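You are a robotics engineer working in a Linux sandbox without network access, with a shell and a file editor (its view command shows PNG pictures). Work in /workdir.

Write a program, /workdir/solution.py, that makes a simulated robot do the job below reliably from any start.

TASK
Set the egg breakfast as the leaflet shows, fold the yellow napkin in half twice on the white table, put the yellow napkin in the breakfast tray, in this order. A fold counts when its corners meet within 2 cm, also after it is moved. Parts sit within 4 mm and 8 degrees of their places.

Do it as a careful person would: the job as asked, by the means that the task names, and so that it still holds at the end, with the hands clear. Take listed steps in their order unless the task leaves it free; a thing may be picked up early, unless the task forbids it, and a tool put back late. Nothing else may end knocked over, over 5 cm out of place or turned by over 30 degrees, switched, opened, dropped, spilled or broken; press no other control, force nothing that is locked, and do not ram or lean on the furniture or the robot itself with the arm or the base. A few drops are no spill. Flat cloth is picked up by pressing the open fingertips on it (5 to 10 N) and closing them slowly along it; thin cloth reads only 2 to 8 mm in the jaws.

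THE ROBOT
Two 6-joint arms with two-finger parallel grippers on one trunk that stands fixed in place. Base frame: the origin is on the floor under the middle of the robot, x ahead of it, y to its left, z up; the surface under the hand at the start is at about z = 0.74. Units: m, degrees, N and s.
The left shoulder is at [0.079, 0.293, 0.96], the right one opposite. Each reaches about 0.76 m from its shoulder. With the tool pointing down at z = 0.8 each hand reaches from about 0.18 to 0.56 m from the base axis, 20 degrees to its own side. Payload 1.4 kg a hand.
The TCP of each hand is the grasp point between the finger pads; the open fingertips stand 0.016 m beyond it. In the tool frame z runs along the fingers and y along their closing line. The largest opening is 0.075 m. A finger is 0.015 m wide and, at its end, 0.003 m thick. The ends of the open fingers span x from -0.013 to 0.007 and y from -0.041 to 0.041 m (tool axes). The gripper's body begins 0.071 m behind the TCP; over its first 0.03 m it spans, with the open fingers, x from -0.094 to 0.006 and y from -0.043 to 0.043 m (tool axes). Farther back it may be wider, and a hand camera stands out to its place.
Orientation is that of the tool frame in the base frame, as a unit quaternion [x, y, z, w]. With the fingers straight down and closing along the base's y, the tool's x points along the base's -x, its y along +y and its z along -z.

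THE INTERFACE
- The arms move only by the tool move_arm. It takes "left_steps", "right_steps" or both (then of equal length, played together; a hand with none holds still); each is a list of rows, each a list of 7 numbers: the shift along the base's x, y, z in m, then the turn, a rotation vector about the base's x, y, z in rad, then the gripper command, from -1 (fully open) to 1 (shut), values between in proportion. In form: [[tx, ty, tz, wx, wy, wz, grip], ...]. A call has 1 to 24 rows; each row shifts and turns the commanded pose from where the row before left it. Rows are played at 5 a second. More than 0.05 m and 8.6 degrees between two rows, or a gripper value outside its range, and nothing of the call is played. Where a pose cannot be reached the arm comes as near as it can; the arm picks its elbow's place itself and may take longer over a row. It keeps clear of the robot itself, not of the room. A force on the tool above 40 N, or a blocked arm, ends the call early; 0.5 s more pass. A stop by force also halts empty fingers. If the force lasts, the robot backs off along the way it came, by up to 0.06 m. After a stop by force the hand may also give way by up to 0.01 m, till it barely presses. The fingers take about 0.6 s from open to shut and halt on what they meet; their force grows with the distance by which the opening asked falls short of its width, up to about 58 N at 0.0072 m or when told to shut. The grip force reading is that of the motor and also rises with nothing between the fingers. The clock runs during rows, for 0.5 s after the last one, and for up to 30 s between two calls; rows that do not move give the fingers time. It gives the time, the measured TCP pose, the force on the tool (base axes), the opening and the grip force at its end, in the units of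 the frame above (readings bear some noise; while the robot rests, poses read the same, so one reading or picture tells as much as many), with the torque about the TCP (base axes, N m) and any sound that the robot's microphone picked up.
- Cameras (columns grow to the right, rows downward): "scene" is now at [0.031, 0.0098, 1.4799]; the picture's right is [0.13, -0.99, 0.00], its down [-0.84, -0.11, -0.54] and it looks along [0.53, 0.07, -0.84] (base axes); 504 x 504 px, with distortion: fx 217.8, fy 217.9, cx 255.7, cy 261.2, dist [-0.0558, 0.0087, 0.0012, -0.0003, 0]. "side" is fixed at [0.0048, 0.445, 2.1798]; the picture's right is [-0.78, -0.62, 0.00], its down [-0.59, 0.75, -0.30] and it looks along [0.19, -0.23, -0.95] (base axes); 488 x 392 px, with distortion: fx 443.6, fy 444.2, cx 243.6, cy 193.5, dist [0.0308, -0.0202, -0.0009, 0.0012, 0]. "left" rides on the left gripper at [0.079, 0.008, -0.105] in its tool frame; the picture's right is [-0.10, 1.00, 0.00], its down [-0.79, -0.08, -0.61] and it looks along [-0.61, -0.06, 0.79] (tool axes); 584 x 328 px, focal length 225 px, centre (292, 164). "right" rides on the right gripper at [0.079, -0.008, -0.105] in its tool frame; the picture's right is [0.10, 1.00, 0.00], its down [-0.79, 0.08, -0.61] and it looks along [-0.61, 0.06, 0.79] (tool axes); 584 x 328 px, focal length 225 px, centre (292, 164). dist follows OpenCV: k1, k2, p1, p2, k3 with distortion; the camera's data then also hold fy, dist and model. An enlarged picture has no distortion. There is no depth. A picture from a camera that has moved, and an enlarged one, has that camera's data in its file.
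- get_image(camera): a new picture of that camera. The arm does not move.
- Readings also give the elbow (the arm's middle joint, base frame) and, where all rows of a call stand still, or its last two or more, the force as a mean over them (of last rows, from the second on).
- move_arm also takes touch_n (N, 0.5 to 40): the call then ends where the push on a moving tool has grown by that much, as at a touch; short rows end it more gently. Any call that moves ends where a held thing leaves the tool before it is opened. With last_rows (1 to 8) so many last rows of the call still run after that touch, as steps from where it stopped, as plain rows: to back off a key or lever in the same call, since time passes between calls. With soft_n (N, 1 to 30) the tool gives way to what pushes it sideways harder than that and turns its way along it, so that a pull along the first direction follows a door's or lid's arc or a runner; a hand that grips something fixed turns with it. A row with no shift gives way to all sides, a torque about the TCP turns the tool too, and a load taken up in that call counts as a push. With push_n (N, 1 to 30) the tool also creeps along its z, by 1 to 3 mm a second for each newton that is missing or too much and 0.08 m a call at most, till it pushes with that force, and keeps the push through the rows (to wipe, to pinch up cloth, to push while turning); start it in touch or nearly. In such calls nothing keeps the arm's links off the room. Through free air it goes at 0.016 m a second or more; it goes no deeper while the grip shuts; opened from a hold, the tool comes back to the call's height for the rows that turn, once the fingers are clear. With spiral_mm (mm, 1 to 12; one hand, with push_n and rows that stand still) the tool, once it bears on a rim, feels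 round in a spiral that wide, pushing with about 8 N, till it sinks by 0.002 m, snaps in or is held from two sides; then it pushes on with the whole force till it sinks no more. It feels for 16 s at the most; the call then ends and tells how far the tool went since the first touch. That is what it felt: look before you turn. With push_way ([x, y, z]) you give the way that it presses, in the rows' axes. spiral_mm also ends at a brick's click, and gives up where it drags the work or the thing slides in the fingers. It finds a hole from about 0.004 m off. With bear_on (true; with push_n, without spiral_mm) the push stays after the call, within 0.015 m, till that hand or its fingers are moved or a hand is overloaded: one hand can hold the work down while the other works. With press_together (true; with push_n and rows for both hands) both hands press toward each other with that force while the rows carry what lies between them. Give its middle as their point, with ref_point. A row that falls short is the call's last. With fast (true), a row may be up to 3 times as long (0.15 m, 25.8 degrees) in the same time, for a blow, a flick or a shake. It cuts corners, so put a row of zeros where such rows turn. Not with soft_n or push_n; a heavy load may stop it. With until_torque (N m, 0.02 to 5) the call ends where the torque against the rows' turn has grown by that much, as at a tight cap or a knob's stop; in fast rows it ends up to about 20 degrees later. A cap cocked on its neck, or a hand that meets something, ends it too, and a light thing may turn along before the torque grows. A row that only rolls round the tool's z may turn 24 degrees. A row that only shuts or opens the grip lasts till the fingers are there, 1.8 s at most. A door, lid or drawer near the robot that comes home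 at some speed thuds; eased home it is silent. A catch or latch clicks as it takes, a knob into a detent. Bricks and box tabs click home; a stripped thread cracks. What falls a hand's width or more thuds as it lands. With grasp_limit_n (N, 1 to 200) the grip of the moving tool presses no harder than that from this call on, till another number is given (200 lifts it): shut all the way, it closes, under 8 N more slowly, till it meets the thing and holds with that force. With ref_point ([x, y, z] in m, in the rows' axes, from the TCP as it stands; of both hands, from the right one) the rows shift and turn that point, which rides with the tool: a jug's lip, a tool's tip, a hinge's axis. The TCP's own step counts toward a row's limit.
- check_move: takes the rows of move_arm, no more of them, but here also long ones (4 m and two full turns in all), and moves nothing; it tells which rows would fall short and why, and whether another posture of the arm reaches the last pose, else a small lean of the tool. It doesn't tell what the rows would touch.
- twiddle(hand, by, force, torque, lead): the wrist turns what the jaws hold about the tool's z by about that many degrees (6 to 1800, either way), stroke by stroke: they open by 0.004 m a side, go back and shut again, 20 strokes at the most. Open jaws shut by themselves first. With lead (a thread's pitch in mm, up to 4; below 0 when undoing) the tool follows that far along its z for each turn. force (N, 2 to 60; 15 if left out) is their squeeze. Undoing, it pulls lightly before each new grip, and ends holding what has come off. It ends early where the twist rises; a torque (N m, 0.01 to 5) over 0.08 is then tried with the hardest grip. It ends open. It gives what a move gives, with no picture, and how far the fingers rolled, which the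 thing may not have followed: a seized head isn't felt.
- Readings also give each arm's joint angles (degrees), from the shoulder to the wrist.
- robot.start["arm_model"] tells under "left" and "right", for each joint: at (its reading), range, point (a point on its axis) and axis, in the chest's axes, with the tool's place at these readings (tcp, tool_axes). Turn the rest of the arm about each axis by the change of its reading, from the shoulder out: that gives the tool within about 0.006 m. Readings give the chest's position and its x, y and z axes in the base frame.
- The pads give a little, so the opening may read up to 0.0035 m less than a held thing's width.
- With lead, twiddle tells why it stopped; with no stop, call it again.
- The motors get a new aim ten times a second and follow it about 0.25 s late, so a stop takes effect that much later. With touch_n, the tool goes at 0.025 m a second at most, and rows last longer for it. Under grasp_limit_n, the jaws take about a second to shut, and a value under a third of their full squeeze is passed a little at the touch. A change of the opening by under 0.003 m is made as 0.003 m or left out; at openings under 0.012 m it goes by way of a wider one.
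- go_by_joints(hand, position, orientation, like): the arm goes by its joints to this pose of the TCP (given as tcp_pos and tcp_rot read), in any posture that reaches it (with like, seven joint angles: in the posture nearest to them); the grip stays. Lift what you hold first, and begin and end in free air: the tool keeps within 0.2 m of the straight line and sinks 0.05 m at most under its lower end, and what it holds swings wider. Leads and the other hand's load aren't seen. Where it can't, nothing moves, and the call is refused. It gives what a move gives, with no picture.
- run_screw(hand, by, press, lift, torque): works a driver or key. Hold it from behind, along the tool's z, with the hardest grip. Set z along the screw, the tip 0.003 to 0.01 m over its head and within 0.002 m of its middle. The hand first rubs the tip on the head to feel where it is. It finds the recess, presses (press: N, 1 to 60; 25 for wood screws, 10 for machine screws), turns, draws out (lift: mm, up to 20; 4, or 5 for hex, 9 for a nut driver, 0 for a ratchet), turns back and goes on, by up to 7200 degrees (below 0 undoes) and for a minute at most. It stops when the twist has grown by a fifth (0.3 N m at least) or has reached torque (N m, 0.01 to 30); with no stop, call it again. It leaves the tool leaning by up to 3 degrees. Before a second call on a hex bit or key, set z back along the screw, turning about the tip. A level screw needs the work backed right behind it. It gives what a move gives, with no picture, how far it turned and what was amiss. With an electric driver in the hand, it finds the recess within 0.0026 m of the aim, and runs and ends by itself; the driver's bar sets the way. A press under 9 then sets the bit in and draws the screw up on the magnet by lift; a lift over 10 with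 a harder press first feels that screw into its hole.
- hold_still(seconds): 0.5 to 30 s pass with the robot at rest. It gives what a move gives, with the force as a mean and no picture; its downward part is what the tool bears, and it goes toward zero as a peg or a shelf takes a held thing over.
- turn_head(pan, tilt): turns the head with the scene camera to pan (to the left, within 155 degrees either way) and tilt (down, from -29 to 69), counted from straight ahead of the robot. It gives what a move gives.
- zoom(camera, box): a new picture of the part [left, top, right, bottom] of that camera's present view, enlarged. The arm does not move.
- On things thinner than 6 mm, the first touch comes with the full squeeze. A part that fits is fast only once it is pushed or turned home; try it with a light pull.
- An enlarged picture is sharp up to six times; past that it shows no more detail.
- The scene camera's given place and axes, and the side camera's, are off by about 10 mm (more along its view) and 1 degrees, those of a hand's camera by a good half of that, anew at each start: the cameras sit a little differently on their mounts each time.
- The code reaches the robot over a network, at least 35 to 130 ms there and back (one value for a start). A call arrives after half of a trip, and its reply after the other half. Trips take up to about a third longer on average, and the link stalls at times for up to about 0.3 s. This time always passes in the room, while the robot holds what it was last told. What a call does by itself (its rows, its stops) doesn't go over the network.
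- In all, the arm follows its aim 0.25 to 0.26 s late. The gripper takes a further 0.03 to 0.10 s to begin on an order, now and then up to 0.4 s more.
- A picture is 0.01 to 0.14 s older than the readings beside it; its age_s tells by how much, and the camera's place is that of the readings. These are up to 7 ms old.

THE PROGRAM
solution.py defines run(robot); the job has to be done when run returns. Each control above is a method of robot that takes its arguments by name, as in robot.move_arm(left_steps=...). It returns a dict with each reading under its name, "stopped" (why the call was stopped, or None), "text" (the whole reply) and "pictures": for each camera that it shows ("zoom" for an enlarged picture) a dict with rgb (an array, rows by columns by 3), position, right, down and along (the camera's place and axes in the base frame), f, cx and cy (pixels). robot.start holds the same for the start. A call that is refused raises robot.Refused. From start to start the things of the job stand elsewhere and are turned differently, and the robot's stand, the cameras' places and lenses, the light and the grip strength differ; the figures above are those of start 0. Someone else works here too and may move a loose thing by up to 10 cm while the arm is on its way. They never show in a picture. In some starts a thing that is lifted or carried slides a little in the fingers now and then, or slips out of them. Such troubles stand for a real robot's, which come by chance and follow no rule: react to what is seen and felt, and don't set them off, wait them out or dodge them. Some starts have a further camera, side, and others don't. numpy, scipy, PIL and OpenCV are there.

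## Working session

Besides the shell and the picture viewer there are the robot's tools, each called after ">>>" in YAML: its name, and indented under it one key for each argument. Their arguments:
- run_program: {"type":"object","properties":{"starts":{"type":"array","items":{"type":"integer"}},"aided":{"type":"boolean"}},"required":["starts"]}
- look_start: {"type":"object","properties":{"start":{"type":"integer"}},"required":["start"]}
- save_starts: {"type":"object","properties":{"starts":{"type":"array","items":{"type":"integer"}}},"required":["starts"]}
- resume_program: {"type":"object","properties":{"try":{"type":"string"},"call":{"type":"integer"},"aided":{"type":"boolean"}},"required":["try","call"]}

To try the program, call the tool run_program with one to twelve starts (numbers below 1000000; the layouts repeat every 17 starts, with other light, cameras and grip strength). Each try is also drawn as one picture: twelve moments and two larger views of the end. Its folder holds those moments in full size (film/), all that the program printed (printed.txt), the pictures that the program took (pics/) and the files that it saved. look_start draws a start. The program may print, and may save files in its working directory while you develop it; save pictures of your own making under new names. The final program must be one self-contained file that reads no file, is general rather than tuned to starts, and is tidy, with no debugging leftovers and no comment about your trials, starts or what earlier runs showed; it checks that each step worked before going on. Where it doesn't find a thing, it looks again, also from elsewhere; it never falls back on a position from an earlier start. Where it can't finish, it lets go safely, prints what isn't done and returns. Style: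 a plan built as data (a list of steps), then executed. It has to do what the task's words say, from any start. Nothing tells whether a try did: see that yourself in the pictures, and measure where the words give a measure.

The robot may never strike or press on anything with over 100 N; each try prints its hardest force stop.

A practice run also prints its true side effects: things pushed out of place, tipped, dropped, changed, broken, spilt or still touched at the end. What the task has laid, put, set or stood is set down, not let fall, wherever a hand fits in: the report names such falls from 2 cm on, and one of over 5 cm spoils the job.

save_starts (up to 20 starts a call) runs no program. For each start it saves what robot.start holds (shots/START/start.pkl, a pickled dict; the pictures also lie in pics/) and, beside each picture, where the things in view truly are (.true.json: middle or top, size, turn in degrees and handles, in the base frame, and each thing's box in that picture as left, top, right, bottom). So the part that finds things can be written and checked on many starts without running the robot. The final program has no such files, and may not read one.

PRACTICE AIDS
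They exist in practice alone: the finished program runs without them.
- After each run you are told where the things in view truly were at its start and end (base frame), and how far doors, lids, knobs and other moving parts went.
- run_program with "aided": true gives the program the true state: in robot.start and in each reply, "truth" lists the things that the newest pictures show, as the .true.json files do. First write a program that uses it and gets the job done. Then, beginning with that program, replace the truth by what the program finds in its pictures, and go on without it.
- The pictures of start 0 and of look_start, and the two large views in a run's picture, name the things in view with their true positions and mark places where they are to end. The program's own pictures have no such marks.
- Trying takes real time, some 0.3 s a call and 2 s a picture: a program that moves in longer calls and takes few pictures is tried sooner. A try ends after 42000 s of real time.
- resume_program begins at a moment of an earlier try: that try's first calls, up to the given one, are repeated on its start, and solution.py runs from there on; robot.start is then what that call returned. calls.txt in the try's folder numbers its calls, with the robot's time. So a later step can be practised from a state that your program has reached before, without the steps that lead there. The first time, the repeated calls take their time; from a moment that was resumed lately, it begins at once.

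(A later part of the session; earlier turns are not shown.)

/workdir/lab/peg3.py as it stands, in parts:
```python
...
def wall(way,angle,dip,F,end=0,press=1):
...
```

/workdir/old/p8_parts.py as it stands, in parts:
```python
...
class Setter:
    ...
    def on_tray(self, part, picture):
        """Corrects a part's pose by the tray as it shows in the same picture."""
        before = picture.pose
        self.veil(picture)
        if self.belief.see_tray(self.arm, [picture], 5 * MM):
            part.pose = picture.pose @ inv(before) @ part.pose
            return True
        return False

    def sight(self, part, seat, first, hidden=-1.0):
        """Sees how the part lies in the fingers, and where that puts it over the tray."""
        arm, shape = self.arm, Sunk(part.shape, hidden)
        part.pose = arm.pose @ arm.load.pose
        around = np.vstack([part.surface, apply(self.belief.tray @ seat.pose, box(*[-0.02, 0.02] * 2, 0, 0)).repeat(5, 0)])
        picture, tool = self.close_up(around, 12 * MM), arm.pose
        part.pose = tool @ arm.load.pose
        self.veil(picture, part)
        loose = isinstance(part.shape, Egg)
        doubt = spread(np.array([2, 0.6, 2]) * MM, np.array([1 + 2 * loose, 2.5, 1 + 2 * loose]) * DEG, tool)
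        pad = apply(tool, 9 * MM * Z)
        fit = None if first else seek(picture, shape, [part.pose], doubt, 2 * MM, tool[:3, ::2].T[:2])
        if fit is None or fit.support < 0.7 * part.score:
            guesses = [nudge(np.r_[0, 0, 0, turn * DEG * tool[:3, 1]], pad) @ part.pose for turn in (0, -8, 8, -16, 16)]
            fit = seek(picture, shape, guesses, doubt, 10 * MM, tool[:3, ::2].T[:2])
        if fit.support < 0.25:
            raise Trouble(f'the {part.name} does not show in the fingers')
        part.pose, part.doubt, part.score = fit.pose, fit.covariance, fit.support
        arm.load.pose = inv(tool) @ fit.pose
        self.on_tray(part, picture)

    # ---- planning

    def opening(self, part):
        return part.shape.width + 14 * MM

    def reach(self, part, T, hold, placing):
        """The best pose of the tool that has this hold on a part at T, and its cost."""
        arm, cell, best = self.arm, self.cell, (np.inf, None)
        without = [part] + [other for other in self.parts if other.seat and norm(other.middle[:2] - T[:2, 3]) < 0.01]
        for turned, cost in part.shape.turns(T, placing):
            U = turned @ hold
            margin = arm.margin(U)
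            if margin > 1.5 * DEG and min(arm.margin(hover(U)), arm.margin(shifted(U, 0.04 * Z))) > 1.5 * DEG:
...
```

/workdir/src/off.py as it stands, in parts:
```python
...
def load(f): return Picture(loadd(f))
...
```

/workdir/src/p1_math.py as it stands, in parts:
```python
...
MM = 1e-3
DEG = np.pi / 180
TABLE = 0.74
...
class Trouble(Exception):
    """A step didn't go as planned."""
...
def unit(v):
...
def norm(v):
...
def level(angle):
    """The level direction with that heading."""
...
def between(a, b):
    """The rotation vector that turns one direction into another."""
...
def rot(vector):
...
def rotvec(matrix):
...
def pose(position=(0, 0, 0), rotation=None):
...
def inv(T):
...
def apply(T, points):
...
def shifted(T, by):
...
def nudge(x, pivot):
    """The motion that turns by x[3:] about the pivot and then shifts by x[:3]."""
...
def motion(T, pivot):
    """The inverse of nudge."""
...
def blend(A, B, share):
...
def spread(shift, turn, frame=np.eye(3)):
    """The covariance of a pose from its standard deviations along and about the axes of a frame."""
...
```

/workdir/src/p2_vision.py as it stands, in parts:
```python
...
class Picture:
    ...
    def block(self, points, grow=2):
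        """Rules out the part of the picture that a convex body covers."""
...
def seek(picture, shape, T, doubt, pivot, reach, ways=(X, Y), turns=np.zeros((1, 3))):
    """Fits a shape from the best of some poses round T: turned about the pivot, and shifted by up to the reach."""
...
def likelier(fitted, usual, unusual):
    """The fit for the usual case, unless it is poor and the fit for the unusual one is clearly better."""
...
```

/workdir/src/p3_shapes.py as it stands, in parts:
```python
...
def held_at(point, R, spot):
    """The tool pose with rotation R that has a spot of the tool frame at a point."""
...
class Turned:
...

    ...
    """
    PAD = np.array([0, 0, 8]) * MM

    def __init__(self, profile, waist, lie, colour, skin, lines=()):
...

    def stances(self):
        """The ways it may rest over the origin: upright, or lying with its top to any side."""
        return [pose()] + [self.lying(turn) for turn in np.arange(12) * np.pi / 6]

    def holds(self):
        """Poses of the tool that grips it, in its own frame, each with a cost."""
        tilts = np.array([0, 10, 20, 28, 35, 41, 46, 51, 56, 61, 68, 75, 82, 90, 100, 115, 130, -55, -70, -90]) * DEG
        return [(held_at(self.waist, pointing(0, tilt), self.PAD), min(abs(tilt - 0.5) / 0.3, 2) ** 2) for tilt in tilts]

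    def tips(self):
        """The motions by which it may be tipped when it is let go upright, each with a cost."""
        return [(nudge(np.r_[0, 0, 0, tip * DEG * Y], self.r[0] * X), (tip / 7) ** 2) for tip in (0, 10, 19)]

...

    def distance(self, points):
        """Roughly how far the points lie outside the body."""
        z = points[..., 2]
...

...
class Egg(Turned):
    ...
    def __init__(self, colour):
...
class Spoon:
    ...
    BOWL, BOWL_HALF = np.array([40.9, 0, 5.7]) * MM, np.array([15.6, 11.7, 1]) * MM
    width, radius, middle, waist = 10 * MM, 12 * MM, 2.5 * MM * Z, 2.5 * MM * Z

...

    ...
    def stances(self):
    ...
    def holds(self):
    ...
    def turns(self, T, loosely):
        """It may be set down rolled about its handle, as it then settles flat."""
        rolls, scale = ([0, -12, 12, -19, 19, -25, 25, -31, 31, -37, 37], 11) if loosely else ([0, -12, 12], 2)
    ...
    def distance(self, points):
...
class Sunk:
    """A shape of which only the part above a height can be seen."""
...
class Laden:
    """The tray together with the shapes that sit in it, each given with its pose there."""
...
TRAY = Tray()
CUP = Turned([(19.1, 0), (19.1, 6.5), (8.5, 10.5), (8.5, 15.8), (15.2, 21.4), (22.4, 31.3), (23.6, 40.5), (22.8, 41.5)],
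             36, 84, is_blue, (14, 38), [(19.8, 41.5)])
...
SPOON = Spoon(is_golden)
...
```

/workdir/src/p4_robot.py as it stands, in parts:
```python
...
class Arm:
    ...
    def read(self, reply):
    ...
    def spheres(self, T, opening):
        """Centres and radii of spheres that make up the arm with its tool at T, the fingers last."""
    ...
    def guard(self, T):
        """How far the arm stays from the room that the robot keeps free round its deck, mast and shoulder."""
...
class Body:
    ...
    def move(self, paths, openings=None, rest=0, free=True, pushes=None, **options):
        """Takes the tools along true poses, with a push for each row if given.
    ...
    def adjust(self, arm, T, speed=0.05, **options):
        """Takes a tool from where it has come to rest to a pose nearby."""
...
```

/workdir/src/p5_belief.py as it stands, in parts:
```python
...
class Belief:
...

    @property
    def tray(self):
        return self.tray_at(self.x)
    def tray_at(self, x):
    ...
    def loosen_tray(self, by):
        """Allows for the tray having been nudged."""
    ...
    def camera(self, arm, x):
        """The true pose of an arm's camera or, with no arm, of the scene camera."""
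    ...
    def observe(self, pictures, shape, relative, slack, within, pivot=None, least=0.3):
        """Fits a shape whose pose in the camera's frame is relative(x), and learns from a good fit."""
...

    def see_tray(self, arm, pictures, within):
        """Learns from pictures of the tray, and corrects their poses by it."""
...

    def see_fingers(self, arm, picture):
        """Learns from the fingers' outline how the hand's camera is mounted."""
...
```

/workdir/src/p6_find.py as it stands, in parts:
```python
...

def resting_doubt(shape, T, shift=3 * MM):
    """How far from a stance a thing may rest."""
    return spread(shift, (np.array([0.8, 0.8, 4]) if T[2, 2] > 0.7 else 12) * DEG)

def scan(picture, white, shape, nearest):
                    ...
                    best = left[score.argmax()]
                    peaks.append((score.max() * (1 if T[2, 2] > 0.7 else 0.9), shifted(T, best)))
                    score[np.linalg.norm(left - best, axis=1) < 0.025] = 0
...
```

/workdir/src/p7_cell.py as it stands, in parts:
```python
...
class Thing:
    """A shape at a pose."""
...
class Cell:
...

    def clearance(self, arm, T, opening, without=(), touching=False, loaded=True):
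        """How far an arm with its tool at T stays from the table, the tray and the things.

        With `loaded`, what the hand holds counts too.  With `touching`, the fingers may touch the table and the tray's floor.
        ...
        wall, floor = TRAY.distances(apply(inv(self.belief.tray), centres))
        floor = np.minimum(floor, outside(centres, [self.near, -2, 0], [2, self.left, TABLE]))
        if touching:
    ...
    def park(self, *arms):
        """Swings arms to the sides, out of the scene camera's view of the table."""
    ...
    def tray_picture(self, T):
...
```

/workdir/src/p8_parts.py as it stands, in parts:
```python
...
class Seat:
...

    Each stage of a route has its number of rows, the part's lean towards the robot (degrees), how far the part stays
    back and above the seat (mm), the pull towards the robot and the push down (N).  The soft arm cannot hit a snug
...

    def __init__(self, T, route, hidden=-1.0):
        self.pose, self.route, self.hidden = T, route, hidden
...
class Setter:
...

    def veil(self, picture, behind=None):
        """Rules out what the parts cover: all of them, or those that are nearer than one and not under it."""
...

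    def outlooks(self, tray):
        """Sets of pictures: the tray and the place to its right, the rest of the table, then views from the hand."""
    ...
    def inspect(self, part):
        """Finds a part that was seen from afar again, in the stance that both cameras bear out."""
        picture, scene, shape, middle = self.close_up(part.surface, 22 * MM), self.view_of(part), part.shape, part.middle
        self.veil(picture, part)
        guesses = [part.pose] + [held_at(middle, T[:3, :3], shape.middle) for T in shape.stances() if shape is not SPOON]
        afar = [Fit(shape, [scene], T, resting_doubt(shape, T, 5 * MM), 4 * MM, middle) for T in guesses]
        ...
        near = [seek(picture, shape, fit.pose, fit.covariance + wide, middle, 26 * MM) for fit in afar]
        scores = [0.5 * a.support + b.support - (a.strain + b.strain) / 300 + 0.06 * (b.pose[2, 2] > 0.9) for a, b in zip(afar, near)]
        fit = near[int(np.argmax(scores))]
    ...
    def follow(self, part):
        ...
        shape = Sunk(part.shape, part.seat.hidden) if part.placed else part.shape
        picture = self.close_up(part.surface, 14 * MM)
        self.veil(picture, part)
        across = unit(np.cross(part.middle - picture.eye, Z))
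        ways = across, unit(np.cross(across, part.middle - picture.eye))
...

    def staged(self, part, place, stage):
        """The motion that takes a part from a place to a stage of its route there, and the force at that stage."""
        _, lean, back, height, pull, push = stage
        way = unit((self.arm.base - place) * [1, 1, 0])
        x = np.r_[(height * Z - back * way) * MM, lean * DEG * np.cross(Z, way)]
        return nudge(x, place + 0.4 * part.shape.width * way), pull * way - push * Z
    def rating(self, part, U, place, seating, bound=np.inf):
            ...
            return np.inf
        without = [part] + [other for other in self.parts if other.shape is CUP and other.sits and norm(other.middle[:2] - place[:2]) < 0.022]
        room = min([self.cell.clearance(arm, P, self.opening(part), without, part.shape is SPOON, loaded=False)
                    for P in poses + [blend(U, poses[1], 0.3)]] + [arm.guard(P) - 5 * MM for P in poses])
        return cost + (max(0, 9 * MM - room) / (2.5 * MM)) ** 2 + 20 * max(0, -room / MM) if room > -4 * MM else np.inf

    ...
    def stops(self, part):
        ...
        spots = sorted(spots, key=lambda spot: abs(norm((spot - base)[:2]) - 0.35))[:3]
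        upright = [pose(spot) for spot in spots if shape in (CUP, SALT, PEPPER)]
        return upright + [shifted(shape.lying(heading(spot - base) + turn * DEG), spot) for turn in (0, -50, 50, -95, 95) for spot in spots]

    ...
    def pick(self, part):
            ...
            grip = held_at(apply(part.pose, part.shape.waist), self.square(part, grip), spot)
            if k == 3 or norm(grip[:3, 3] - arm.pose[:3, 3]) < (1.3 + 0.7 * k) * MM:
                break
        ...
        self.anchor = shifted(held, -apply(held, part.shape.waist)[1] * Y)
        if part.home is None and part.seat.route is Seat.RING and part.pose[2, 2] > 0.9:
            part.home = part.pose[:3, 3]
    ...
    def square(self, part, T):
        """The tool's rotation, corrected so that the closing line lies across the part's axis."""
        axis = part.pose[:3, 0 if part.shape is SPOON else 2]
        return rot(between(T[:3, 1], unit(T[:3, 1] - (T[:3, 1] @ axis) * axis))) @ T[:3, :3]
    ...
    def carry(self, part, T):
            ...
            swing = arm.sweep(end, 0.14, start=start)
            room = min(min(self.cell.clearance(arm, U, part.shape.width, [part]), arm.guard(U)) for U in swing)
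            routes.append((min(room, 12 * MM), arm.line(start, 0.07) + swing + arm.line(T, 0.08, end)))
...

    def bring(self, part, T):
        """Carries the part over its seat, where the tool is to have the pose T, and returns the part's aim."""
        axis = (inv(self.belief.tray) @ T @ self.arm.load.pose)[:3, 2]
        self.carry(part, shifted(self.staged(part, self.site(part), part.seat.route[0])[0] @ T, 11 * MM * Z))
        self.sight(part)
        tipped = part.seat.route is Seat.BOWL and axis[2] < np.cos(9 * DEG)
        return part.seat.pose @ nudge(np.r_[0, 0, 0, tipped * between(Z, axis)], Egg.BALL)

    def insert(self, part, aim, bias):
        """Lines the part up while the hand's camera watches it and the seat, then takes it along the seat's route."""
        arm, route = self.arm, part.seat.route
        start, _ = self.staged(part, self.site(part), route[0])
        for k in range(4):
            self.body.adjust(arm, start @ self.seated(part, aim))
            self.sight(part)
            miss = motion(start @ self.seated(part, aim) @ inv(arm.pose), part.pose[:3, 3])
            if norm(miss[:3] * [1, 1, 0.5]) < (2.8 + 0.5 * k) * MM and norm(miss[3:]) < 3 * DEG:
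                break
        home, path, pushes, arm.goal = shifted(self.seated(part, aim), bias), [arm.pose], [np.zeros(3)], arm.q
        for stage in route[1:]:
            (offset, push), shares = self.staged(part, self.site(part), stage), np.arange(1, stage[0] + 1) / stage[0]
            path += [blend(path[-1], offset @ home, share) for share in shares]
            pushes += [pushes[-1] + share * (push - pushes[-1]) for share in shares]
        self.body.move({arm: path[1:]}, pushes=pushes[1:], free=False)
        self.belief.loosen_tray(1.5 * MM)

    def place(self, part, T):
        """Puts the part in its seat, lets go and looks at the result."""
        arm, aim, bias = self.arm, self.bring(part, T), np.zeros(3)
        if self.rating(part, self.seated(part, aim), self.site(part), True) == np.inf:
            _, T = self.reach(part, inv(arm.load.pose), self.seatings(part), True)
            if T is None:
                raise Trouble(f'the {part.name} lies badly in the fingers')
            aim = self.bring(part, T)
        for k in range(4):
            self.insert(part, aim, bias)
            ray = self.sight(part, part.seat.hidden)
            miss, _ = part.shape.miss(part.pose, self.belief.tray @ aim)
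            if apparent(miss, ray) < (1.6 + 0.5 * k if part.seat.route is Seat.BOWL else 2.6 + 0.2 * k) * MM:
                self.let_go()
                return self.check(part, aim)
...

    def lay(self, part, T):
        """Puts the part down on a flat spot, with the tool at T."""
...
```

View /workdir/tmp/m.png

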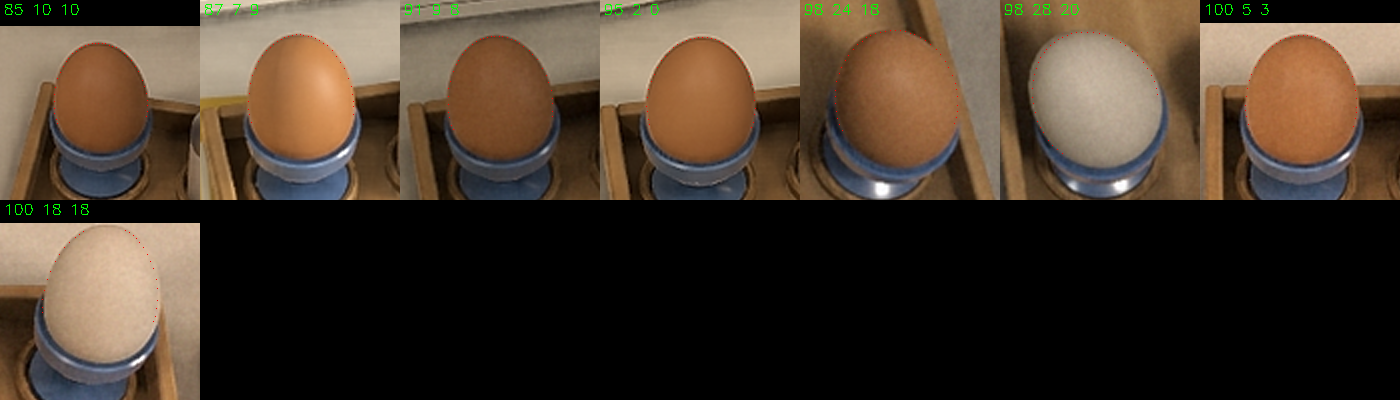

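```bash
cd /workdir && cp src/p8_parts.py tmp/p8_ctx12.py && python3 - <<'E'
p='src/p8_parts.py'; s=open(p).read()
def rep(a,b,n=1):
    global s
    assert s.count(a)>=1,a
    s=s.replace(a,b)
def between_(a,b,new):
    global s
    i=s.index(a); j=s.index(b,i); s=s[:i]+new+s[j:]
between_('    Each stage of a route has its number','    def __init__(self, T, route','''    The soft arm cannot hit a snug ring or a slot, so the part's low edge is dipped in and drawn against the wall.
    Each stage of a route has its number of rows, the part's lean towards that wall (degrees), how far the part stays
    back from it and above the seat (mm), the pull towards the wall and the push down (N).
    """
    RING = [(0, 8, 6, 13, 0, 0), (4, 8, 6, 2, 0, 0), (3, 8, 0, 2, 0, 0.5), (2, 8, 0, 2, 1.8, 0.5), (6, 0, 0, 0, 1.8, 0.5),
            (2, 0, 0, 0, 1, 1.5)]
    BOWL = [(0, 0, 0, 11, 0, 0), (5, 0, 0, 0, 0, 0), (2, 0, 0, 0, 0, 2)]
    SLOT = [(0, 0, 4, 14, 0, 0), (5, 0, 4, 2, 0, 0), (4, 0, -1, 1, 0.6, 0.2), (2, 0, -1, 1, 1.2, 0.5), (2, 0, 0, 0, 0.8, 1.2)]

''')
between_('    def veil(self','    def outlooks','''    def veiled(self, picture, part=None):
        """The picture without what covers a part or, with no part, without the parts that don't sit in the tray."""
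        picture = picture.copy()
        for other in self.parts:
            if other.pose is not None and other is not part:
                if not other.sits if part is None else (norm(other.middle - picture.eye) < norm(part.middle - picture.eye) and
                                                        norm(other.middle[:2] - part.middle[:2]) > 0.015):
                    picture.block(other.surface, 1.5 * MM * picture.scale(other.middle))
        return picture

    def see_tray(self, arm, pictures, within):
        """Learns from pictures of the tray and of what sits in it, and corrects their poses by it."""
        laden = Laden([(Sunk(part.shape, part.seat.hidden), part.seat.pose) for part in self.parts if part.sits])
        fit = self.belief.see_tray(arm, [self.veiled(picture) for picture in pictures], within, laden)
        if fit:
            for picture in pictures:
                picture.pose = self.belief.tray @ inv(fit.pose) @ picture.pose
            for part in self.parts:
                part.pose = self.belief.tray @ part.seat.pose if part.sits else part.pose
        return fit

    def overview(self):
        """The head's picture of the tray, with the arms out of the way."""
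        self.withdraw()
        self.cell.park(*self.body.arms)
        self.belief.loosen_tray(3 * MM)
        for _ in range(2):
            picture = self.cell.tray_picture(self.belief.tray)
            if self.see_tray(None, [picture], 12 * MM):
                return picture
            self.cell.find_tray()
        raise Trouble('the tray is not where it was')

    def survey(self):
        """Finds the tray and the loose parts anew, and looks farther afield for those not found."""
        tray, self.views = self.overview(), []
        for part in self.parts:
            part.pose, part.placed = part.pose if part.sits else None, part.sits
        for pictures in self.outlooks(tray):
            self.views += pictures
            if self.search(pictures):
                break

''')
rep('''        picture, scene, shape, middle = self.close_up(part.surface, 22 * MM), self.view_of(part), part.shape, part.middle
        self.veil(picture, part)
''','''        picture = self.veiled(self.close_up(part.surface, 22 * MM), part)
        scene, shape, middle = self.view_of(part), part.shape, part.middle
''')
rep("0.06 * (b.pose[2, 2] > 0.9)","0.06 * upright(b.pose)")
rep('''        picture = self.close_up(part.surface, 14 * MM)
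        self.veil(picture, part)
''','''        picture = self.veiled(self.close_up(part.surface, 14 * MM), part)
''')
between_('        self.veil(picture, part)\n        before, blocked','    def holds(self','''        before = picture.pose
        for within in (10 * MM, 30 * MM):
            if self.see_tray(self.arm, [whole, picture], within):
                return self.veiled(picture, part), picture.pose @ inv(before)
            self.belief.loosen_tray(5 * MM)
        raise Trouble('the tray is not where it was')

    def sight(self, part):
        """Sees how the part lies in the fingers, where it may have slid, and where that puts it over the tray."""
        arm, shape = self.arm, part.shape
        if not self.holds(part):
            raise Trouble(f'the {part.name} has slipped out')
        tool, part.pose = arm.pose, arm.pose @ arm.load.pose
        picture, correction = self.seat_view(part)
        tool = correction @ tool
        pad, axis = apply(tool, 9 * MM * Z), tool[:3, 1]
        across = unit(np.cross(axis, pad - picture.eye))
        frame = np.c_[across, axis, np.cross(across, axis)]

        def fitted(slid):
            doubt = spread(np.array([1.5, 0.6, 1]) * MM, 0.6 * DEG, frame)
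            if not slid:
                return Fit(shape, [picture], tool @ self.anchor, doubt, 4 * MM, pad)
            doubt = doubt + spread(3 * MM * X, np.array([1, 7, 1]) * DEG, frame) + spread(shape.width / 6 * Z, 0)
            turns = np.arange(-2, 3)[:, None] * 12 * DEG * axis
            return seek(picture, shape, tool @ self.anchor, doubt, pad, 0.4 * shape.width + 2 * MM, frame.T[::2], turns)

        fit = likelier(fitted, False, True)
        if fit.support < 0.2:
            raise Trouble(f'the {part.name} does not show in the fingers')
        arm.load.pose, part.pose = inv(tool) @ fit.pose, fit.pose
        if norm(fit.x * [1, 1, 1, 0.04, 0.04, 0.04]) > 3.5 * MM:
            self.anchor = arm.load.pose

    def check(self, part, aim):
        """Sees how a part that was let go at an aim has come to rest: from the hand and, but for a ring, from the head."""
        part.pose, part.placed = self.belief.tray @ aim, True
        pictures, tray = [self.seat_view(part)[0]], self.belief.tray
        if part.seat.route is not Seat.RING:
            pictures.append(self.veiled(self.overview(), part))
            pictures[0].pose = self.belief.tray @ inv(tray) @ pictures[0].pose
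        part.sits = self.judge(part, pictures, aim) < 0.7

    def judge(self, part, pictures, aim):
        """Fits a part near an aim in its seat, and tells how much of the leeway (4 mm, 8 degrees) it takes up."""
        shape, seat, T = part.shape, part.seat, self.belief.tray @ aim
        doubt, pivot, turns = spread(np.array([2.5, 2.5, 2]) * MM, np.array([8, 2, 3]) * DEG, T), shape.middle, tilts_by([])
        if seat.route is Seat.BOWL:
            doubt, pivot, turns = spread(0.6 * MM, 15 * DEG), shape.BALL, tilts_by([10, 22])
        elif seat.route is Seat.RING:
            doubt, turns = spread(2 * MM, 4 * DEG), tilts_by([11])
        seen, pivot = Sunk(shape, seat.hidden), apply(T, pivot)
        fits = [seek(picture, seen, T, doubt, pivot, 3 * np.sqrt(doubt[0, 0]), turns=turns) for picture in pictures]
        fit = max((Fit(seen, pictures, T, doubt, 3 * MM, pivot, fit.x) for fit in fits), key=lambda fit: fit.support)
        if fit.support < 0.3:
            raise Trouble(f'the {part.name} has not stayed where it was put')
        goal = self.belief.tray @ seat.pose
        part.pose, part.doubt = fit.pose, fit.covariance
        shift = max(apparent(part.middle - apply(goal, shape.middle), part.middle - picture.eye) for picture in pictures)
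        return max(shift / (4 * MM), np.arccos(min(1, part.pose[:3, shape.AXIS] @ goal[:3, shape.AXIS])) / (8 * DEG))

''')
rep('''        way = unit((self.arm.base - place) * [1, 1, 0])
        x = np.r_''','''        way = self.wall(part, place)
        x = np.r_''')
rep('''    def staged(self''','''    def wall(self, part, place):
        """The way to the wall that guides a part: a ring's near side, or the slot's side towards the tray's bed."""
        return -self.belief.tray[:3, 1] if part.seat.route is Seat.SLOT else unit((self.arm.base - place) * [1, 1, 0])

    def staged(self''')
between_('        without = [part] + [other','        return cost + (max(0, 9','''        cups = [other for other in self.parts if other.shape is CUP and other.sits and norm(other.middle[:2] - place[:2]) < 0.022]
        centres, radii = arm.spheres(U, part.shape.width)
        room = min([self.cell.clearance(arm, P, self.opening(part), [part] + cups, part.shape is SPOON, loaded=False)
                    for P in poses + [blend(U, poses[1], 0.3)]] + [arm.guard(P) - 5 * MM for P in poses] +
                   [3 * (cup.distance(centres) - radii).min() for cup in cups])
''')
rep("(1.3 + 0.7 * k) * MM","(1.8 + 0.6 * k) * MM")
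rep("part.pose[2, 2] > 0.9:","upright(part.pose):")
rep("        upright = [pose(spot)","        standing = [pose(spot)"); rep("return upright + [shifted","return standing + [shifted")
rep("axis = part.pose[:3, 0 if part.shape is SPOON else 2]","axis = part.pose[:3, part.shape.AXIS]")
rep("self.cell.clearance(arm, U, part.shape.width, [part]), arm.guard(U))","self.cell.clearance(arm, U, part.shape.width, [part], litter=0.02), arm.guard(U))")
between_('    def bring(self','    def lay(self','''    def bring(self, part, T):
        """Carries the part over its seat, where the tool is to have the pose T, and returns the part's aim."""
        goal, _ = min(self.seatings(part), key=lambda way: norm(part.shape.miss(T @ self.arm.load.pose, way[0])[1]) / DEG + way[1] / 10)
        aim = inv(self.belief.tray) @ goal
        self.carry(part, shifted(self.staged(part, self.site(part), part.seat.route[0])[0] @ T, 11 * MM * Z))
        self.sight(part)
        return aim

    def insert(self, part, aim, bias):
        """Lines the part up while the hand's camera watches it and the seat, then takes it along the seat's route.

        The route is shifted towards the guiding wall by the bias.  Returns how far the part has stayed above the aim.
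        """
        arm, route, site = self.arm, part.seat.route, self.site(part)
        start, _ = self.staged(part, site, route[0])
        for k in range(4):
            self.body.adjust(arm, start @ self.seated(part, aim))
            self.sight(part)
            miss = motion(start @ self.seated(part, aim) @ inv(arm.pose), part.pose[:3, 3])
            if norm(miss[:3] * [1, 1, 0.5]) < (3 + 0.5 * k) * MM and norm(miss[3:]) < 3 * DEG:
                break
        home, path, pushes = shifted(self.seated(part, aim), bias * self.wall(part, site)), [arm.pose], [np.zeros(3)]
        for stage in route[1:]:
            (offset, push), shares = self.staged(part, self.site(part), stage), np.arange(1, stage[0] + 1) / stage[0]
            path += [blend(path[-1], offset @ home, share) for share in shares]
            pushes += [pushes[-1] + share * (push - pushes[-1]) for share in shares]
        arm.goal, seen = arm.q, inv(arm.pose) @ part.pose
        self.body.move({arm: path[1:]}, pushes=pushes[1:], free=False)
        self.belief.loosen_tray(1.5 * MM)
        return -part.shape.miss(arm.pose @ seen, self.belief.tray @ aim)[0][2]

    def place(self, part, T):
        """Puts the part in its seat, lets go and looks at the result."""
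        arm, aim = self.arm, self.bring(part, T)
        if self.rating(part, self.seated(part, aim), self.site(part), True) == np.inf:
            _, T = self.reach(part, inv(arm.load.pose), self.seatings(part), True)
            if T is None:
                raise Trouble(f'the {part.name} lies badly in the fingers')
            aim = self.bring(part, T)
        for k, bias in enumerate((0, -2.5 * MM, 2.5 * MM, -MM)):
            if self.insert(part, aim, bias) < (2.6 + 0.5 * k) * MM:
                self.let_go()
                return self.check(part, aim)
            self.body.adjust(arm, shifted(arm.pose, 20 * MM * Z), free=False)
            self.sight(part)
        raise Trouble(f'the {part.name} does not go into its place')

''')
s+='''
    def review(self):
        """Looks from the head whether the parts still sit, all but the cups that hold an egg."""
        picture = self.overview()
        for part in self.parts:
            if part.sits and not any(other.sits and other.seat.route is Seat.BOWL and part.shape is CUP and
                                     norm(other.middle[:2] - part.middle[:2]) < 0.02 for other in self.parts):
                try:
                    part.sits = self.judge(part, [self.veiled(picture, part)], part.seat.pose) < 1.1
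                except Trouble:
                    self.give_up(part)
'''
open(p,'w').write(s)

p='src/p2_vision.py'; s=open(p).read()
rep('''    @property
    def eye(self):''','''    def copy(self):
        other = copy.copy(self)
        other.blocked = self.blocked.copy()
        return other

    @property
    def eye(self):''')
open(p,'w').write(s)
p='src/p5_belief.py'; s=open(p).read()
between_('    def see_tray(self','    def see_fingers','''    def see_tray(self, arm, pictures, within, shape=TRAY):
        slack = spread(1.8 * MM, 0.3 * DEG) if arm else spread(0.6 * MM, 0.15 * DEG)
        return self.observe(pictures, shape, lambda x: inv(self.camera(arm, x)) @ self.tray_at(x), slack, within)

''')
open(p,'w').write(s)
p='src/p6_find.py'; s=open(p).read()
rep("if T[2, 2] > 0.7 else 12) * DEG)","if upright(T) else 12) * DEG)"); rep("(1 if T[2, 2] > 0.7 else 0.9)","(1 if upright(T) else 0.9)")
rep('''def resting_doubt(''','''def upright(T):
    return T[2, 2] > 0.99


def resting_doubt(''')
open(p,'w').write(s)
p='src/p7_cell.py'; s=open(p).read()
rep("touching=False, loaded=True):","touching=False, loaded=True, litter=0.0):")
rep('''        """How far an arm with its tool at T stays from the table, the tray and the things.
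''','''        """How far an arm with its tool at T stays from the tray, the things, and the table with `litter` that high on it.
''')
rep("[2, self.left, TABLE]))","[2, self.left, TABLE + litter]))")
open(p,'w').write(s)
p='src/p3_shapes.py'; s=open(p).read()
rep("    PAD = np.array([0, 0, 8]) * MM\n","    AXIS, PAD = 2, np.array([0, 0, 8]) * MM\n")
rep("    width, radius, middle, waist = 10 * MM","    AXIS, width, radius, middle, waist = 0, 10 * MM")
between_('        """It may be set down rolled','    def distance(self, points):\n        return np.minimum(outside','''        """It is set down rolled about its handle, with one edge first, and then settles flat."""
        rolls, best, scale = ([10, 16, 22, 28, 34, 40], 24, 7) if loosely else ([0, -12, 12], 0, 2)
        edge = -4 * MM * Y if loosely else self.waist
        return [(T @ nudge(np.r_[0, 0, 0, roll * DEG * X], edge), ((roll - best) / scale) ** 2) for roll in rolls]

    def miss(self, T, goal):
        return apply(goal, self.waist) - apply(T, self.waist), rotvec(goal @ inv(T))

''')
rep('''    def tips(self):
        """It stays tipped''','''    def stances(self):
        """In a ring it may also rest tipped."""
        tipped = [rot(tip * DEG * level(turn)) for tip, n in ((25, 5), (55, 7), (180, 1)) for turn in np.arange(n) * 2 * np.pi / n]
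        return super().stances() + [held_at(0.028 * Z, R, self.middle) for R in tipped]

    def tips(self):
        """It stays tipped''')
open(p,'w').write(s)
E
sed -n 1,24p src/p1_math.py; sed -n 57,64p src/p1_math.py; grep -n "see_tray" src/p7_cell.py src/x_*.py; cat tmp/fakep.py
```

```text
"""Sets the egg breakfast, folds the napkin twice and lays it in the tray.

Everything is found by fitting the outlines of known shapes to camera pictures.  Poses are 4 x 4
matrices in the base frame; lengths are metres and angles radians, unless a name says degrees.
"""
from contextlib import suppress

import cv2
import numpy as np
from scipy.ndimage import maximum_filter, uniform_filter1d
from scipy.spatial.transform import Rotation

MM = 1e-3
DEG = np.pi / 180
TABLE = 0.74
X, Y, Z = np.eye(3)


class Trouble(Exception):
    """A step didn't go as planned."""


# ---------------------------------------------------------------- geometry

def rot(vector):
    return cv2.Rodrigues(np.asarray(vector, float))[0]


def rotvec(matrix):
    return Rotation.from_matrix(matrix[:3, :3]).as_rotvec()


src/p7_cell.py:94:            if belief.see_tray(None, [picture], 8 * MM):
src/p7_cell.py:124:            fit = belief.see_tray(arm, [picture], 40 * MM if good == 0 else 15 * MM)
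src/x_cloth.py:7:    f=b.see_tray(None,[p],30*MM)
src/x_parts.py:31:    g['seek']=seek1; g['likelier']=lk1; see=c.belief.see_tray
src/x_parts.py:33:    c.belief.see_tray=see1
# dry run of the parts code: ideal kinematics, blank pictures, fits return their prior
import sys,os
exec(open('src/off.py').read()); exec(open('src/dev.py').read()); exec(open('src/x_parts.py').read()); exec(open(sys.argv[1]).read())
class Fake:
    class Refused(Exception): pass
    def __init__(s,i):
        s.start=pickle.load(open(f'shots/{i}/start.pkl','rb')); tr=json.load(open(f'shots/{i}/pics/000_scene.true.json')); s.start['truth']=tr if isinstance(tr,list) else tr['things']
        s.T={a:pose(s.start[a+'_tcp_pos'],Rotation.from_quat(s.start[a+'_tcp_rot']).as_matrix()) for a in ('left','right')}; s.t=0; s.gap={'left':.075,'right':.075}
        s.mount={a:inv(s.T[a])@Picture.placed(s.start['pictures'][a]) for a in s.T}
    def move_arm(s,left_steps=(),right_steps=(),**k):
        r=dict(stopped=None,text='')
        for a,rows in (('left',left_steps),('right',right_steps)):
            assert len(rows)<=24
            for w in rows:
                assert norm(w[:3])<=.05 and norm(w[3:6])<=8.6*DEG
                s.T[a]=nudge(np.array(w[:6]),s.T[a][:3,3])@s.T[a]; g=(1-w[6])/2*.075; s.gap[a]=max(g,WIDTH[0])
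            r.update({a+'_tcp_pos':s.T[a][:3,3],a+'_tcp_rot':Rotation.from_matrix(s.T[a][:3,:3]).as_quat(),a+'_finger_gap':s.gap[a],a+'_wrist_force':[0,0,0],a+'_gripper_force':0})
        s.t+=.2*max(len(left_steps),len(right_steps))+.5; r['t']=s.t
        return r
    def get_image(s,camera):
        d=dict(s.start['pictures'][camera])
        if camera in s.T: C=s.T[camera]@s.mount[camera]; d.update(position=C[:3,3],right=C[:3,0],down=C[:3,1],along=C[:3,2])
        return dict(pictures={camera:d})
    def zoom(s,camera,box):
        d=s.get_image(camera)['pictures'][camera]; k=d['rgb'].shape[1]/(box[2]-box[0]); d.update(f=d['f']*k,cx=(d['cx']-box[0])*k,cy=(d['cy']-box[1])*k); return dict(pictures={'zoom':d})
WIDTH=[0]
Fit0=Fit
class Fit(Fit0):
    def __init__(s,shape,pictures,T,cov,within,pivot=None,x=np.zeros(6)):
        Fit0.__init__(s,shape,pictures,T,cov,within,pivot,x); s.x=np.zeros(6); s.pose=T; s.support=.8*(T[2,2]>.9 or shape is TRAY or isinstance(shape,(Fingers,Sunk)) or 1>0)+.1*T[2,2]; s.count=100; s.strain=0; s.covariance=np.linalg.inv(np.linalg.inv(cov)+np.linalg.inv(spread(.001,.01)))
def find_tray(s):
    s.belief.put_tray(true_pose(s.body.robot.truth['breakfast tray'][0])); s.backdrop.pose=pose(s.belief.tray[:3,3]+.177*X); s.white=np.zeros(3)
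Cell.find_tray=find_tray
def search(s,p):
    used=[]
    for q in s.parts:
        t=[x for x in s.body.robot.truth[q.name] if x not in used][0]; used.append(t)
        if q.pose is None: q.pose=true_part(t,q.shape); q.doubt=None
    return True
Setter.search=search
op=Setter.opening
def opening(s,part): WIDTH[0]=part.shape.width-.001; return op(s,part)
Setter.opening=opening
Arm.give=lambda s,q,p:np.zeros(6)
Arm.learn=lambda s,b:None
Arm.FRICTION=Arm.FRICTION*1e-3; Arm.BACKLASH=Arm.BACKLASH*0
for i in map(int,sys.argv[2:]):
    f=Fake(i); os.chdir('tmp'); run(f); os.chdir('..'); print(i,open('tmp/log.txt').read()[-int(os.environ.get('N',300)):])
```

```bash
cd /workdir && python3 - <<'E'
p='src/p8_parts.py'; s=open(p).read()
def rep(a,b,n=1):
    global s
    assert s.count(a)>=1,a
    s=s.replace(a,b)
rep('''    def check(self, part, aim):
        """Sees how a part that was let go at an aim has come to rest: from the hand and, but for a ring, from the head."""
        part.pose, part.placed = self.belief.tray @ aim, True''','''    def check(self, part):
        """Sees how a part has come to rest in its seat: from the hand and, unless a ring holds it, from the head."""
        part.pose, part.placed = self.belief.tray @ part.seat.pose, True''')
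rep("self.judge(part, pictures, aim) < 0.7","self.judge(part, pictures) < 0.7")
rep('''    def judge(self, part, pictures, aim):
        """Fits a part near an aim in its seat, and tells how much of the leeway (4 mm, 8 degrees) it takes up."""
        shape, seat, T = part.shape, part.seat, self.belief.tray @ aim''','''    def judge(self, part, pictures):
        """Fits a part in its seat, and tells how much of the leeway of 4 mm and 8 degrees it takes up."""
        shape, seat, T = part.shape, part.seat, self.belief.tray @ part.seat.pose''')
rep("tilts_by([10, 22])","tilts_by([11, 23, 36])")
rep('''        goal = self.belief.tray @ seat.pose
        part.pose, part.doubt = fit.pose, fit.covariance
        shift = max(apparent(part.middle - apply(goal, shape.middle), part.middle - picture.eye) for picture in pictures)
        return max(shift / (4 * MM), np.arccos(min(1, part.pose[:3, shape.AXIS] @ goal[:3, shape.AXIS])) / (8 * DEG))
''','''        part.pose, part.doubt = fit.pose, fit.covariance
        shift = max(apparent(part.middle - apply(T, shape.middle), part.middle - picture.eye) for picture in pictures)
        return max(shift / (4 * MM), norm(between(part.pose[:3, shape.AXIS], T[:3, shape.AXIS])) / (8 * DEG))
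''')
rep("return self.check(part, aim)","return self.check(part)")
rep("self.judge(part, [self.veiled(picture, part)], part.seat.pose) < 1.1","self.judge(part, [self.veiled(picture, part)]) < 1.1")
open(p,'w').write(s)
p='src/p1_math.py'; s=open(p).read(); rep("from contextlib","import copy\nfrom contextlib"); open(p,'w').write(s)
E
cat > tmp/ts.py <<'E'
# offline sight / check / review with the new code on old pictures
import sys,re,types; sys.path.insert(0,'/workdir/tmp'); sys.path.insert(0,'/workdir/src')
from pw import *
import off
exec(open('src/x_parts.py').read().split('def nearest_truth')[0])
def true_pose(t): return pose([t['centre'][0],t['centre'][1],TABLE],rot(t['yaw']*DEG*Z))
class B:
    def see_tray(s,arm,pics,within,shape):
        f=Fit(shape,pics,s.tray,spread(3*MM,(.6 if arm else .25)*DEG),within); s.fit=f; return f
    def loosen_tray(s,by): pass
    def look(s,*a): return s.pics.pop(0)
res={}; mode=sys.argv[2]
for s in sys.argv[3:]:
    d=f'runs/{sys.argv[1]}_start{s}'; r=Run(d); cnt={}; prev=None
    for e in r.data:
        w,prev=prev,e
        if mode=='review':
            if not(e['label']=='survey' and not e['hand'] and w and w['label']!='survey'): continue
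            w=e
        elif not e['label'].startswith(mode) or e.get('result') is None: continue
        Tt=true_pose(e['truth']['breakfast tray'][0])
        S=Setter.__new__(Setter); S.parts=job(); S.belief=b=B(); b.tray=w['tray']; S.arm=types.SimpleNamespace(pose=w['tool'],gap=w['gap'],load=None)
        def truth(q):
            g=apply(Tt@q.seat.pose,q.shape.middle); t=min(e['truth'][q.name],key=lambda t:norm(np.array(t['centre'])-g)); return apply(inv(Tt),t['centre']),t['tilt'],norm(np.array(t['centre'])-g)
        for q,(n,T,pl) in zip(S.parts,w['parts']):
            q.pose=T; q.sits=q.placed=pl and truth(q)[2]<.004
        if mode=='review':
            p=r.pic(e); S.see_tray(None,[p],12*MM); out=[]
            for q in S.parts:
                if q.sits:
                    try: v=f'{S.judge(q,[S.veiled(p,q)]):.2f}'
                    except Trouble: v='XX'
                    out.append(f'{q.name[:5]} {v}/{truth(q)[1]}')
            print(s,e['call'],f'{b.fit.support:.2f}',*out); continue
        name=e['part']; part=[q for q in S.parts if q.name==name]; part=min(part,key=lambda q:norm(q.seat.pose[:3,3]-(inv(w['tray'])@w['tool'])[:3,3])); part.sits=False
        b.pics=[r.pic(w),r.pic(e)]
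        for p in b.pics: fingers(p,e)
        if mode=='sight':
            if truth(part)[0][2]-part.seat.pose[2,3]-part.shape.middle[2]<.0085: continue
            cnt[name]=cnt.get(name,0)+1
            if cnt[name]>2: continue
            S.arm.load=Thing(part.shape,w['load0']); S.anchor=w['anchor']; fits=[]
            def lk(f,a,c):
                def g(x): fits.append(f(x)); return fits[-1]
                return likelier0(g,a,c)
            likelier0=globals().get('likelier0') or off.likelier; off.likelier=lk
            S.sight(part); extra=[round(f.support,2) for f in (fits[0],fits[-1])[:len(fits)]]
        else:
            part.pose=b.tray@part.seat.pose
            try: extra=round(S.judge(part,[S.seat_view(part)[0]]),2)
            except Trouble: extra='XX'
        err=(apply(inv(b.tray),part.middle)-truth(part)[0])*1e3; res.setdefault(name[:5],[]).append(err)
        print(s,e['call'],name[:5],f'T{b.fit.support:.2f}',extra,err.round(1).tolist(),f'tilt {np.arccos(min(1,part.pose[2,2]))/DEG:.0f}/{truth(part)[1]}',flush=True)
for k,v in res.items(): v=np.array(v); print(k,len(v),np.median(v,0),np.percentile(np.abs(v),85,axis=0))
E
A="85 87 88 89 91 93 94 95 98 99 100 101"; python3 tmp/ts.py 026 sight $A > tmp/o1 2>&1 & python3 tmp/ts.py 026 check $A > tmp/o2 2>&1; wait; grep "brown\|white\|woode" tmp/o1 | sed 's/, /,/g'; tail -6 tmp/o1 | head -3; echo; grep "brown\|white\|woode" tmp/o2 | sed 's/, /,/g'; awk '$5=="XX"||$5>0.55' tmp/o2 | grep "cup\|egg c\|salt\|pepp"
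```

```text
85 124 brown T0.56 [0.66,0.59] [-2.5,0.0,-0.8] tilt 0/1
85 127 brown T0.56 [0.72,0.73] [-3.0,0.7,-0.3] tilt 1/2
85 236 white T0.62 [0.86] [0.6,-1.2,0.7] tilt 1/1
85 239 white T0.60 [0.82] [-0.1,-0.8,-0.1] tilt 1/0
85 412 woode T0.55 [0.62,0.61] [-0.3,0.1,0.9] tilt 1/1
85 415 woode T0.54 [0.72,0.78] [0.1,0.1,0.4] tilt 1/1
87 242 brown T0.62 [0.2,0.84] [0.2,-0.2,0.0] tilt 4/1
87 245 brown T0.62 [0.83] [0.0,-0.9,-0.1] tilt 1/2
87 280 white T0.64 [0.87] [1.9,-1.1,-0.1] tilt 0/0
87 283 white T0.64 [0.89] [1.5,-2.0,0.7] tilt 0/0
88 255 brown T0.62 [0.79] [0.1,0.1,-0.4] tilt 1/1
88 261 brown T0.63 [0.77,0.79] [0.9,-0.6,-0.7] tilt 1/1
89 117 brown T0.61 [0.48,0.88] [-1.6,0.0,-0.2] tilt 9/1
89 120 brown T0.60 [0.49,0.83] [-1.2,-0.9,-0.4] tilt 9/1
91 185 brown T0.64 [0.73,0.89] [-0.7,-0.4,0.5] tilt 3/1
91 188 brown T0.61 [0.63,0.87] [-0.8,-0.4,0.0] tilt 4/1
91 283 white T0.53 [0.59,0.73] [-1.4,4.8,-3.4] tilt 7/1
91 286 white T0.61 [0.58,0.81] [-1.1,1.1,0.6] tilt 5/2
93 341 brown T0.59 [0.45,0.7] [-3.7,2.9,-0.8] tilt 2/20
93 344 brown T0.58 [0.67,0.71] [-3.2,1.9,-1.5] tilt 1/22
94 176 brown T0.59 [0.65,0.61] [-0.4,0.6,-0.4] tilt 0/1
94 179 brown T0.59 [0.74,0.75] [-1.0,2.3,-0.8] tilt 1/1
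95 305 brown T0.60 [0.78] [-1.8,0.8,-0.2] tilt 2/1
95 314 brown T0.60 [0.75,0.85] [-1.9,0.3,0.0] tilt 1/1
95 344 white T0.58 [0.5,0.74] [-1.2,4.5,-5.9] tilt 14/2
95 347 white T0.60 [0.52,0.85] [-1.2,0.8,0.1] tilt 8/2
98 133 brown T0.78 [0.63,0.84] [-2.4,0.7,0.5] tilt 6/19
98 136 brown T0.79 [0.57,0.8] [-2.1,0.6,0.2] tilt 7/19
98 211 white T0.63 [0.86] [2.1,-1.4,-0.7] tilt 3/1
98 214 white T0.62 [0.79] [1.6,-0.8,-0.6] tilt 1/0
98 415 woode T0.59 [0.62,0.63] [2.0,-1.1,1.5] tilt 1/1
98 418 woode T0.60 [0.8] [1.3,-0.8,0.9] tilt 0/1
99 136 brown T0.62 [0.5,0.83] [-2.0,-1.3,2.3] tilt 7/6
99 139 brown T0.62 [0.51,0.84] [-3.2,-2.1,3.3] tilt 0/0
100 172 brown T0.62 [0.49,0.86] [-0.9,0.8,-0.6] tilt 10/2
100 175 brown T0.61 [0.48,0.8] [-0.2,0.8,-0.6] tilt 9/2
100 273 white T0.66 [0.76,0.85] [0.7,-1.1,0.7] tilt 1/1
100 276 white T0.63 [0.73,0.82] [1.3,-0.3,0.9] tilt 0/0
101 164 brown T0.60 [0.62,0.87] [1.3,2.1,-0.9] tilt 9/2
101 167 brown T0.59 [0.73,0.84] [1.8,0.8,-0.6] tilt 6/2
101 185 white T0.60 [0.63,0.82] [1.4,-0.5,-0.1] tilt 7/1
101 209 woode T0.61 [0.56,0.63] [0.8,0.4,0.8] tilt 1/0
101 212 woode T0.60 [0.68,0.74] [5.4,0.2,-7.3] tilt 0/1
brown 24 [-1.06  0.47 -0.33] [2.78 2.02 0.86]
white 13 [ 0.66 -0.82 -0.12] [1.69 2.51 1.44]
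woode 6 [1.02 0.1  0.82] [2.83 0.88 2.96]
egg c 24 [-0.71  1.46 -0.07] [1.23 2.28 0.69]
salt  24 [-0.83  1.33 -1.22] [2.48 1.66 1.66]
peppe 24 [-0.93  0.99 -1.26] [2.06 1.68 1.78]

85 197 brown T0.61 1.34 [-0.8,-0.4,0.2] tilt 11/15
85 225 brown T0.54 0.2 [-0.5,-2.0,0.2] tilt 2/10
85 396 white T0.61 0.87 [-1.3,0.8,0.8] tilt 7/4
87 267 brown T0.64 1.22 [0.1,1.6,-1.1] tilt 10/7
87 397 white T0.58 0.43 [2.0,-0.1,-0.0] tilt 3/3
89 372 brown T0.62 0.26 [-1.0,-0.7,0.7] tilt 2/1
91 272 brown T0.68 1.02 [-1.5,0.7,-0.1] tilt 8/9
95 333 brown T0.62 0.27 [-1.7,-0.3,0.7] tilt 2/2
98 167 brown T0.64 XX [-0.6,0.8,-0.2] tilt 0/22
98 200 brown T0.69 0.53 [-0.6,2.4,-0.1] tilt 4/24
98 251 white T0.62 3.24 [2.0,-1.5,-1.7] tilt 26/26
98 369 white T0.65 XX [0.3,-0.4,-0.2] tilt 0/10
98 403 white T0.61 XX [-0.7,-0.3,-1.2] tilt 0/32
100 221 brown T0.44 2.11 [0.2,0.5,-0.3] tilt 17/20
100 262 brown T0.62 0.8 [-0.4,0.6,-0.2] tilt 6/8
100 310 white T0.63 XX [-0.1,-0.8,-0.2] tilt 0/17
100 352 white T0.62 XX [-0.1,-0.8,-0.2] tilt 0/16
100 476 white T0.64 1.47 [1.7,-2.8,-1.2] tilt 12/28
101 174 brown T0.60 0.27 [1.1,1.3,-0.1] tilt 2/2
101 198 white T0.60 0.36 [1.8,-0.3,-0.2] tilt 3/1
101 231 woode T0.65 0.28 [2.5,0.1,1.2] tilt 2/0
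brown 11 [-0.59  0.63 -0.07] [1.29 1.85 0.75]
white 9 [ 0.27 -0.36 -0.2 ] [1.96 1.35 1.19]
woode 1 [2.52 0.12 1.19] [2.52 0.12 1.19]
85 38 egg c T0.62 0.17 [-1.6, 0.8, -0.8] tilt 1/0
85 61 egg c T0.70 0.15 [-0.3, 0.2, 0.6] tilt 1/0
85 111 peppe T0.61 0.57 [2.2, -2.1, 1.1] tilt 1/0
87 40 egg c T0.67 0.12 [-1.7, 0.6, -0.5] tilt 0/0
87 63 egg c T0.74 0.12 [0.3, 0.4, 0.3] tilt 0/0
88 54 egg c T0.67 0.24 [-1.3, 1.5, -0.3] tilt 0/0
88 76 egg c T0.75 0.17 [-0.5, 1.0, -0.0] tilt 0/0
89 38 egg c T0.71 0.22 [-0.4, 1.6, -0.4] tilt 0/0
89 60 egg c T0.70 0.15 [0.3, 0.5, 0.4] tilt 1/0
91 46 egg c T0.74 0.19 [-0.7, 0.5, -0.6] tilt 0/0
91 68 egg c T0.76 0.13 [-0.9, 1.5, -0.0] tilt 0/0
93 77 egg c T0.64 0.25 [-0.3, 1.5, 0.1] tilt 0/0
93 221 egg c T0.69 0.24 [0.6, -0.1, 0.5] tilt 1/0
93 323 peppe T0.61 0.62 [4.2, -2.4, 0.6] tilt 1/0
94 64 egg c T0.63 0.3 [0.1, 0.6, -0.4] tilt 1/0
94 89 egg c T0.66 0.09 [-1.3, 1.5, 0.3] tilt 1/0
95 40 egg c T0.73 0.17 [0.3, 1.7, 0.0] tilt 1/0
95 65 egg c T0.72 0.23 [1.0, 0.5, -0.3] tilt 1/0
95 288 peppe T0.58 0.67 [2.3, -2.0, 1.1] tilt 1/0
98 42 egg c T0.71 0.16 [-0.1, 0.4, 0.1] tilt 1/0
98 66 egg c T0.64 0.33 [-0.2, -0.5, 1.7] tilt 0/0
99 39 egg c T0.58 0.1 [1.4, -0.1, 0.1] tilt 0/0
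99 62 egg c T0.63 0.23 [2.2, -1.4, 0.5] tilt 0/0
100 45 egg c T0.75 0.22 [-0.1, 1.3, -0.6] tilt 0/0
100 96 egg c T0.72 0.26 [-0.3, -0.0, 0.5] tilt 1/0
100 145 peppe T0.63 0.56 [2.9, -1.3, 0.6] tilt 1/0
101 40 egg c T0.72 0.07 [-0.5, 0.0, -0.3] tilt 0/0
101 99 egg c T0.77 0.14 [-0.8, 0.2, 0.2] tilt 1/0
```

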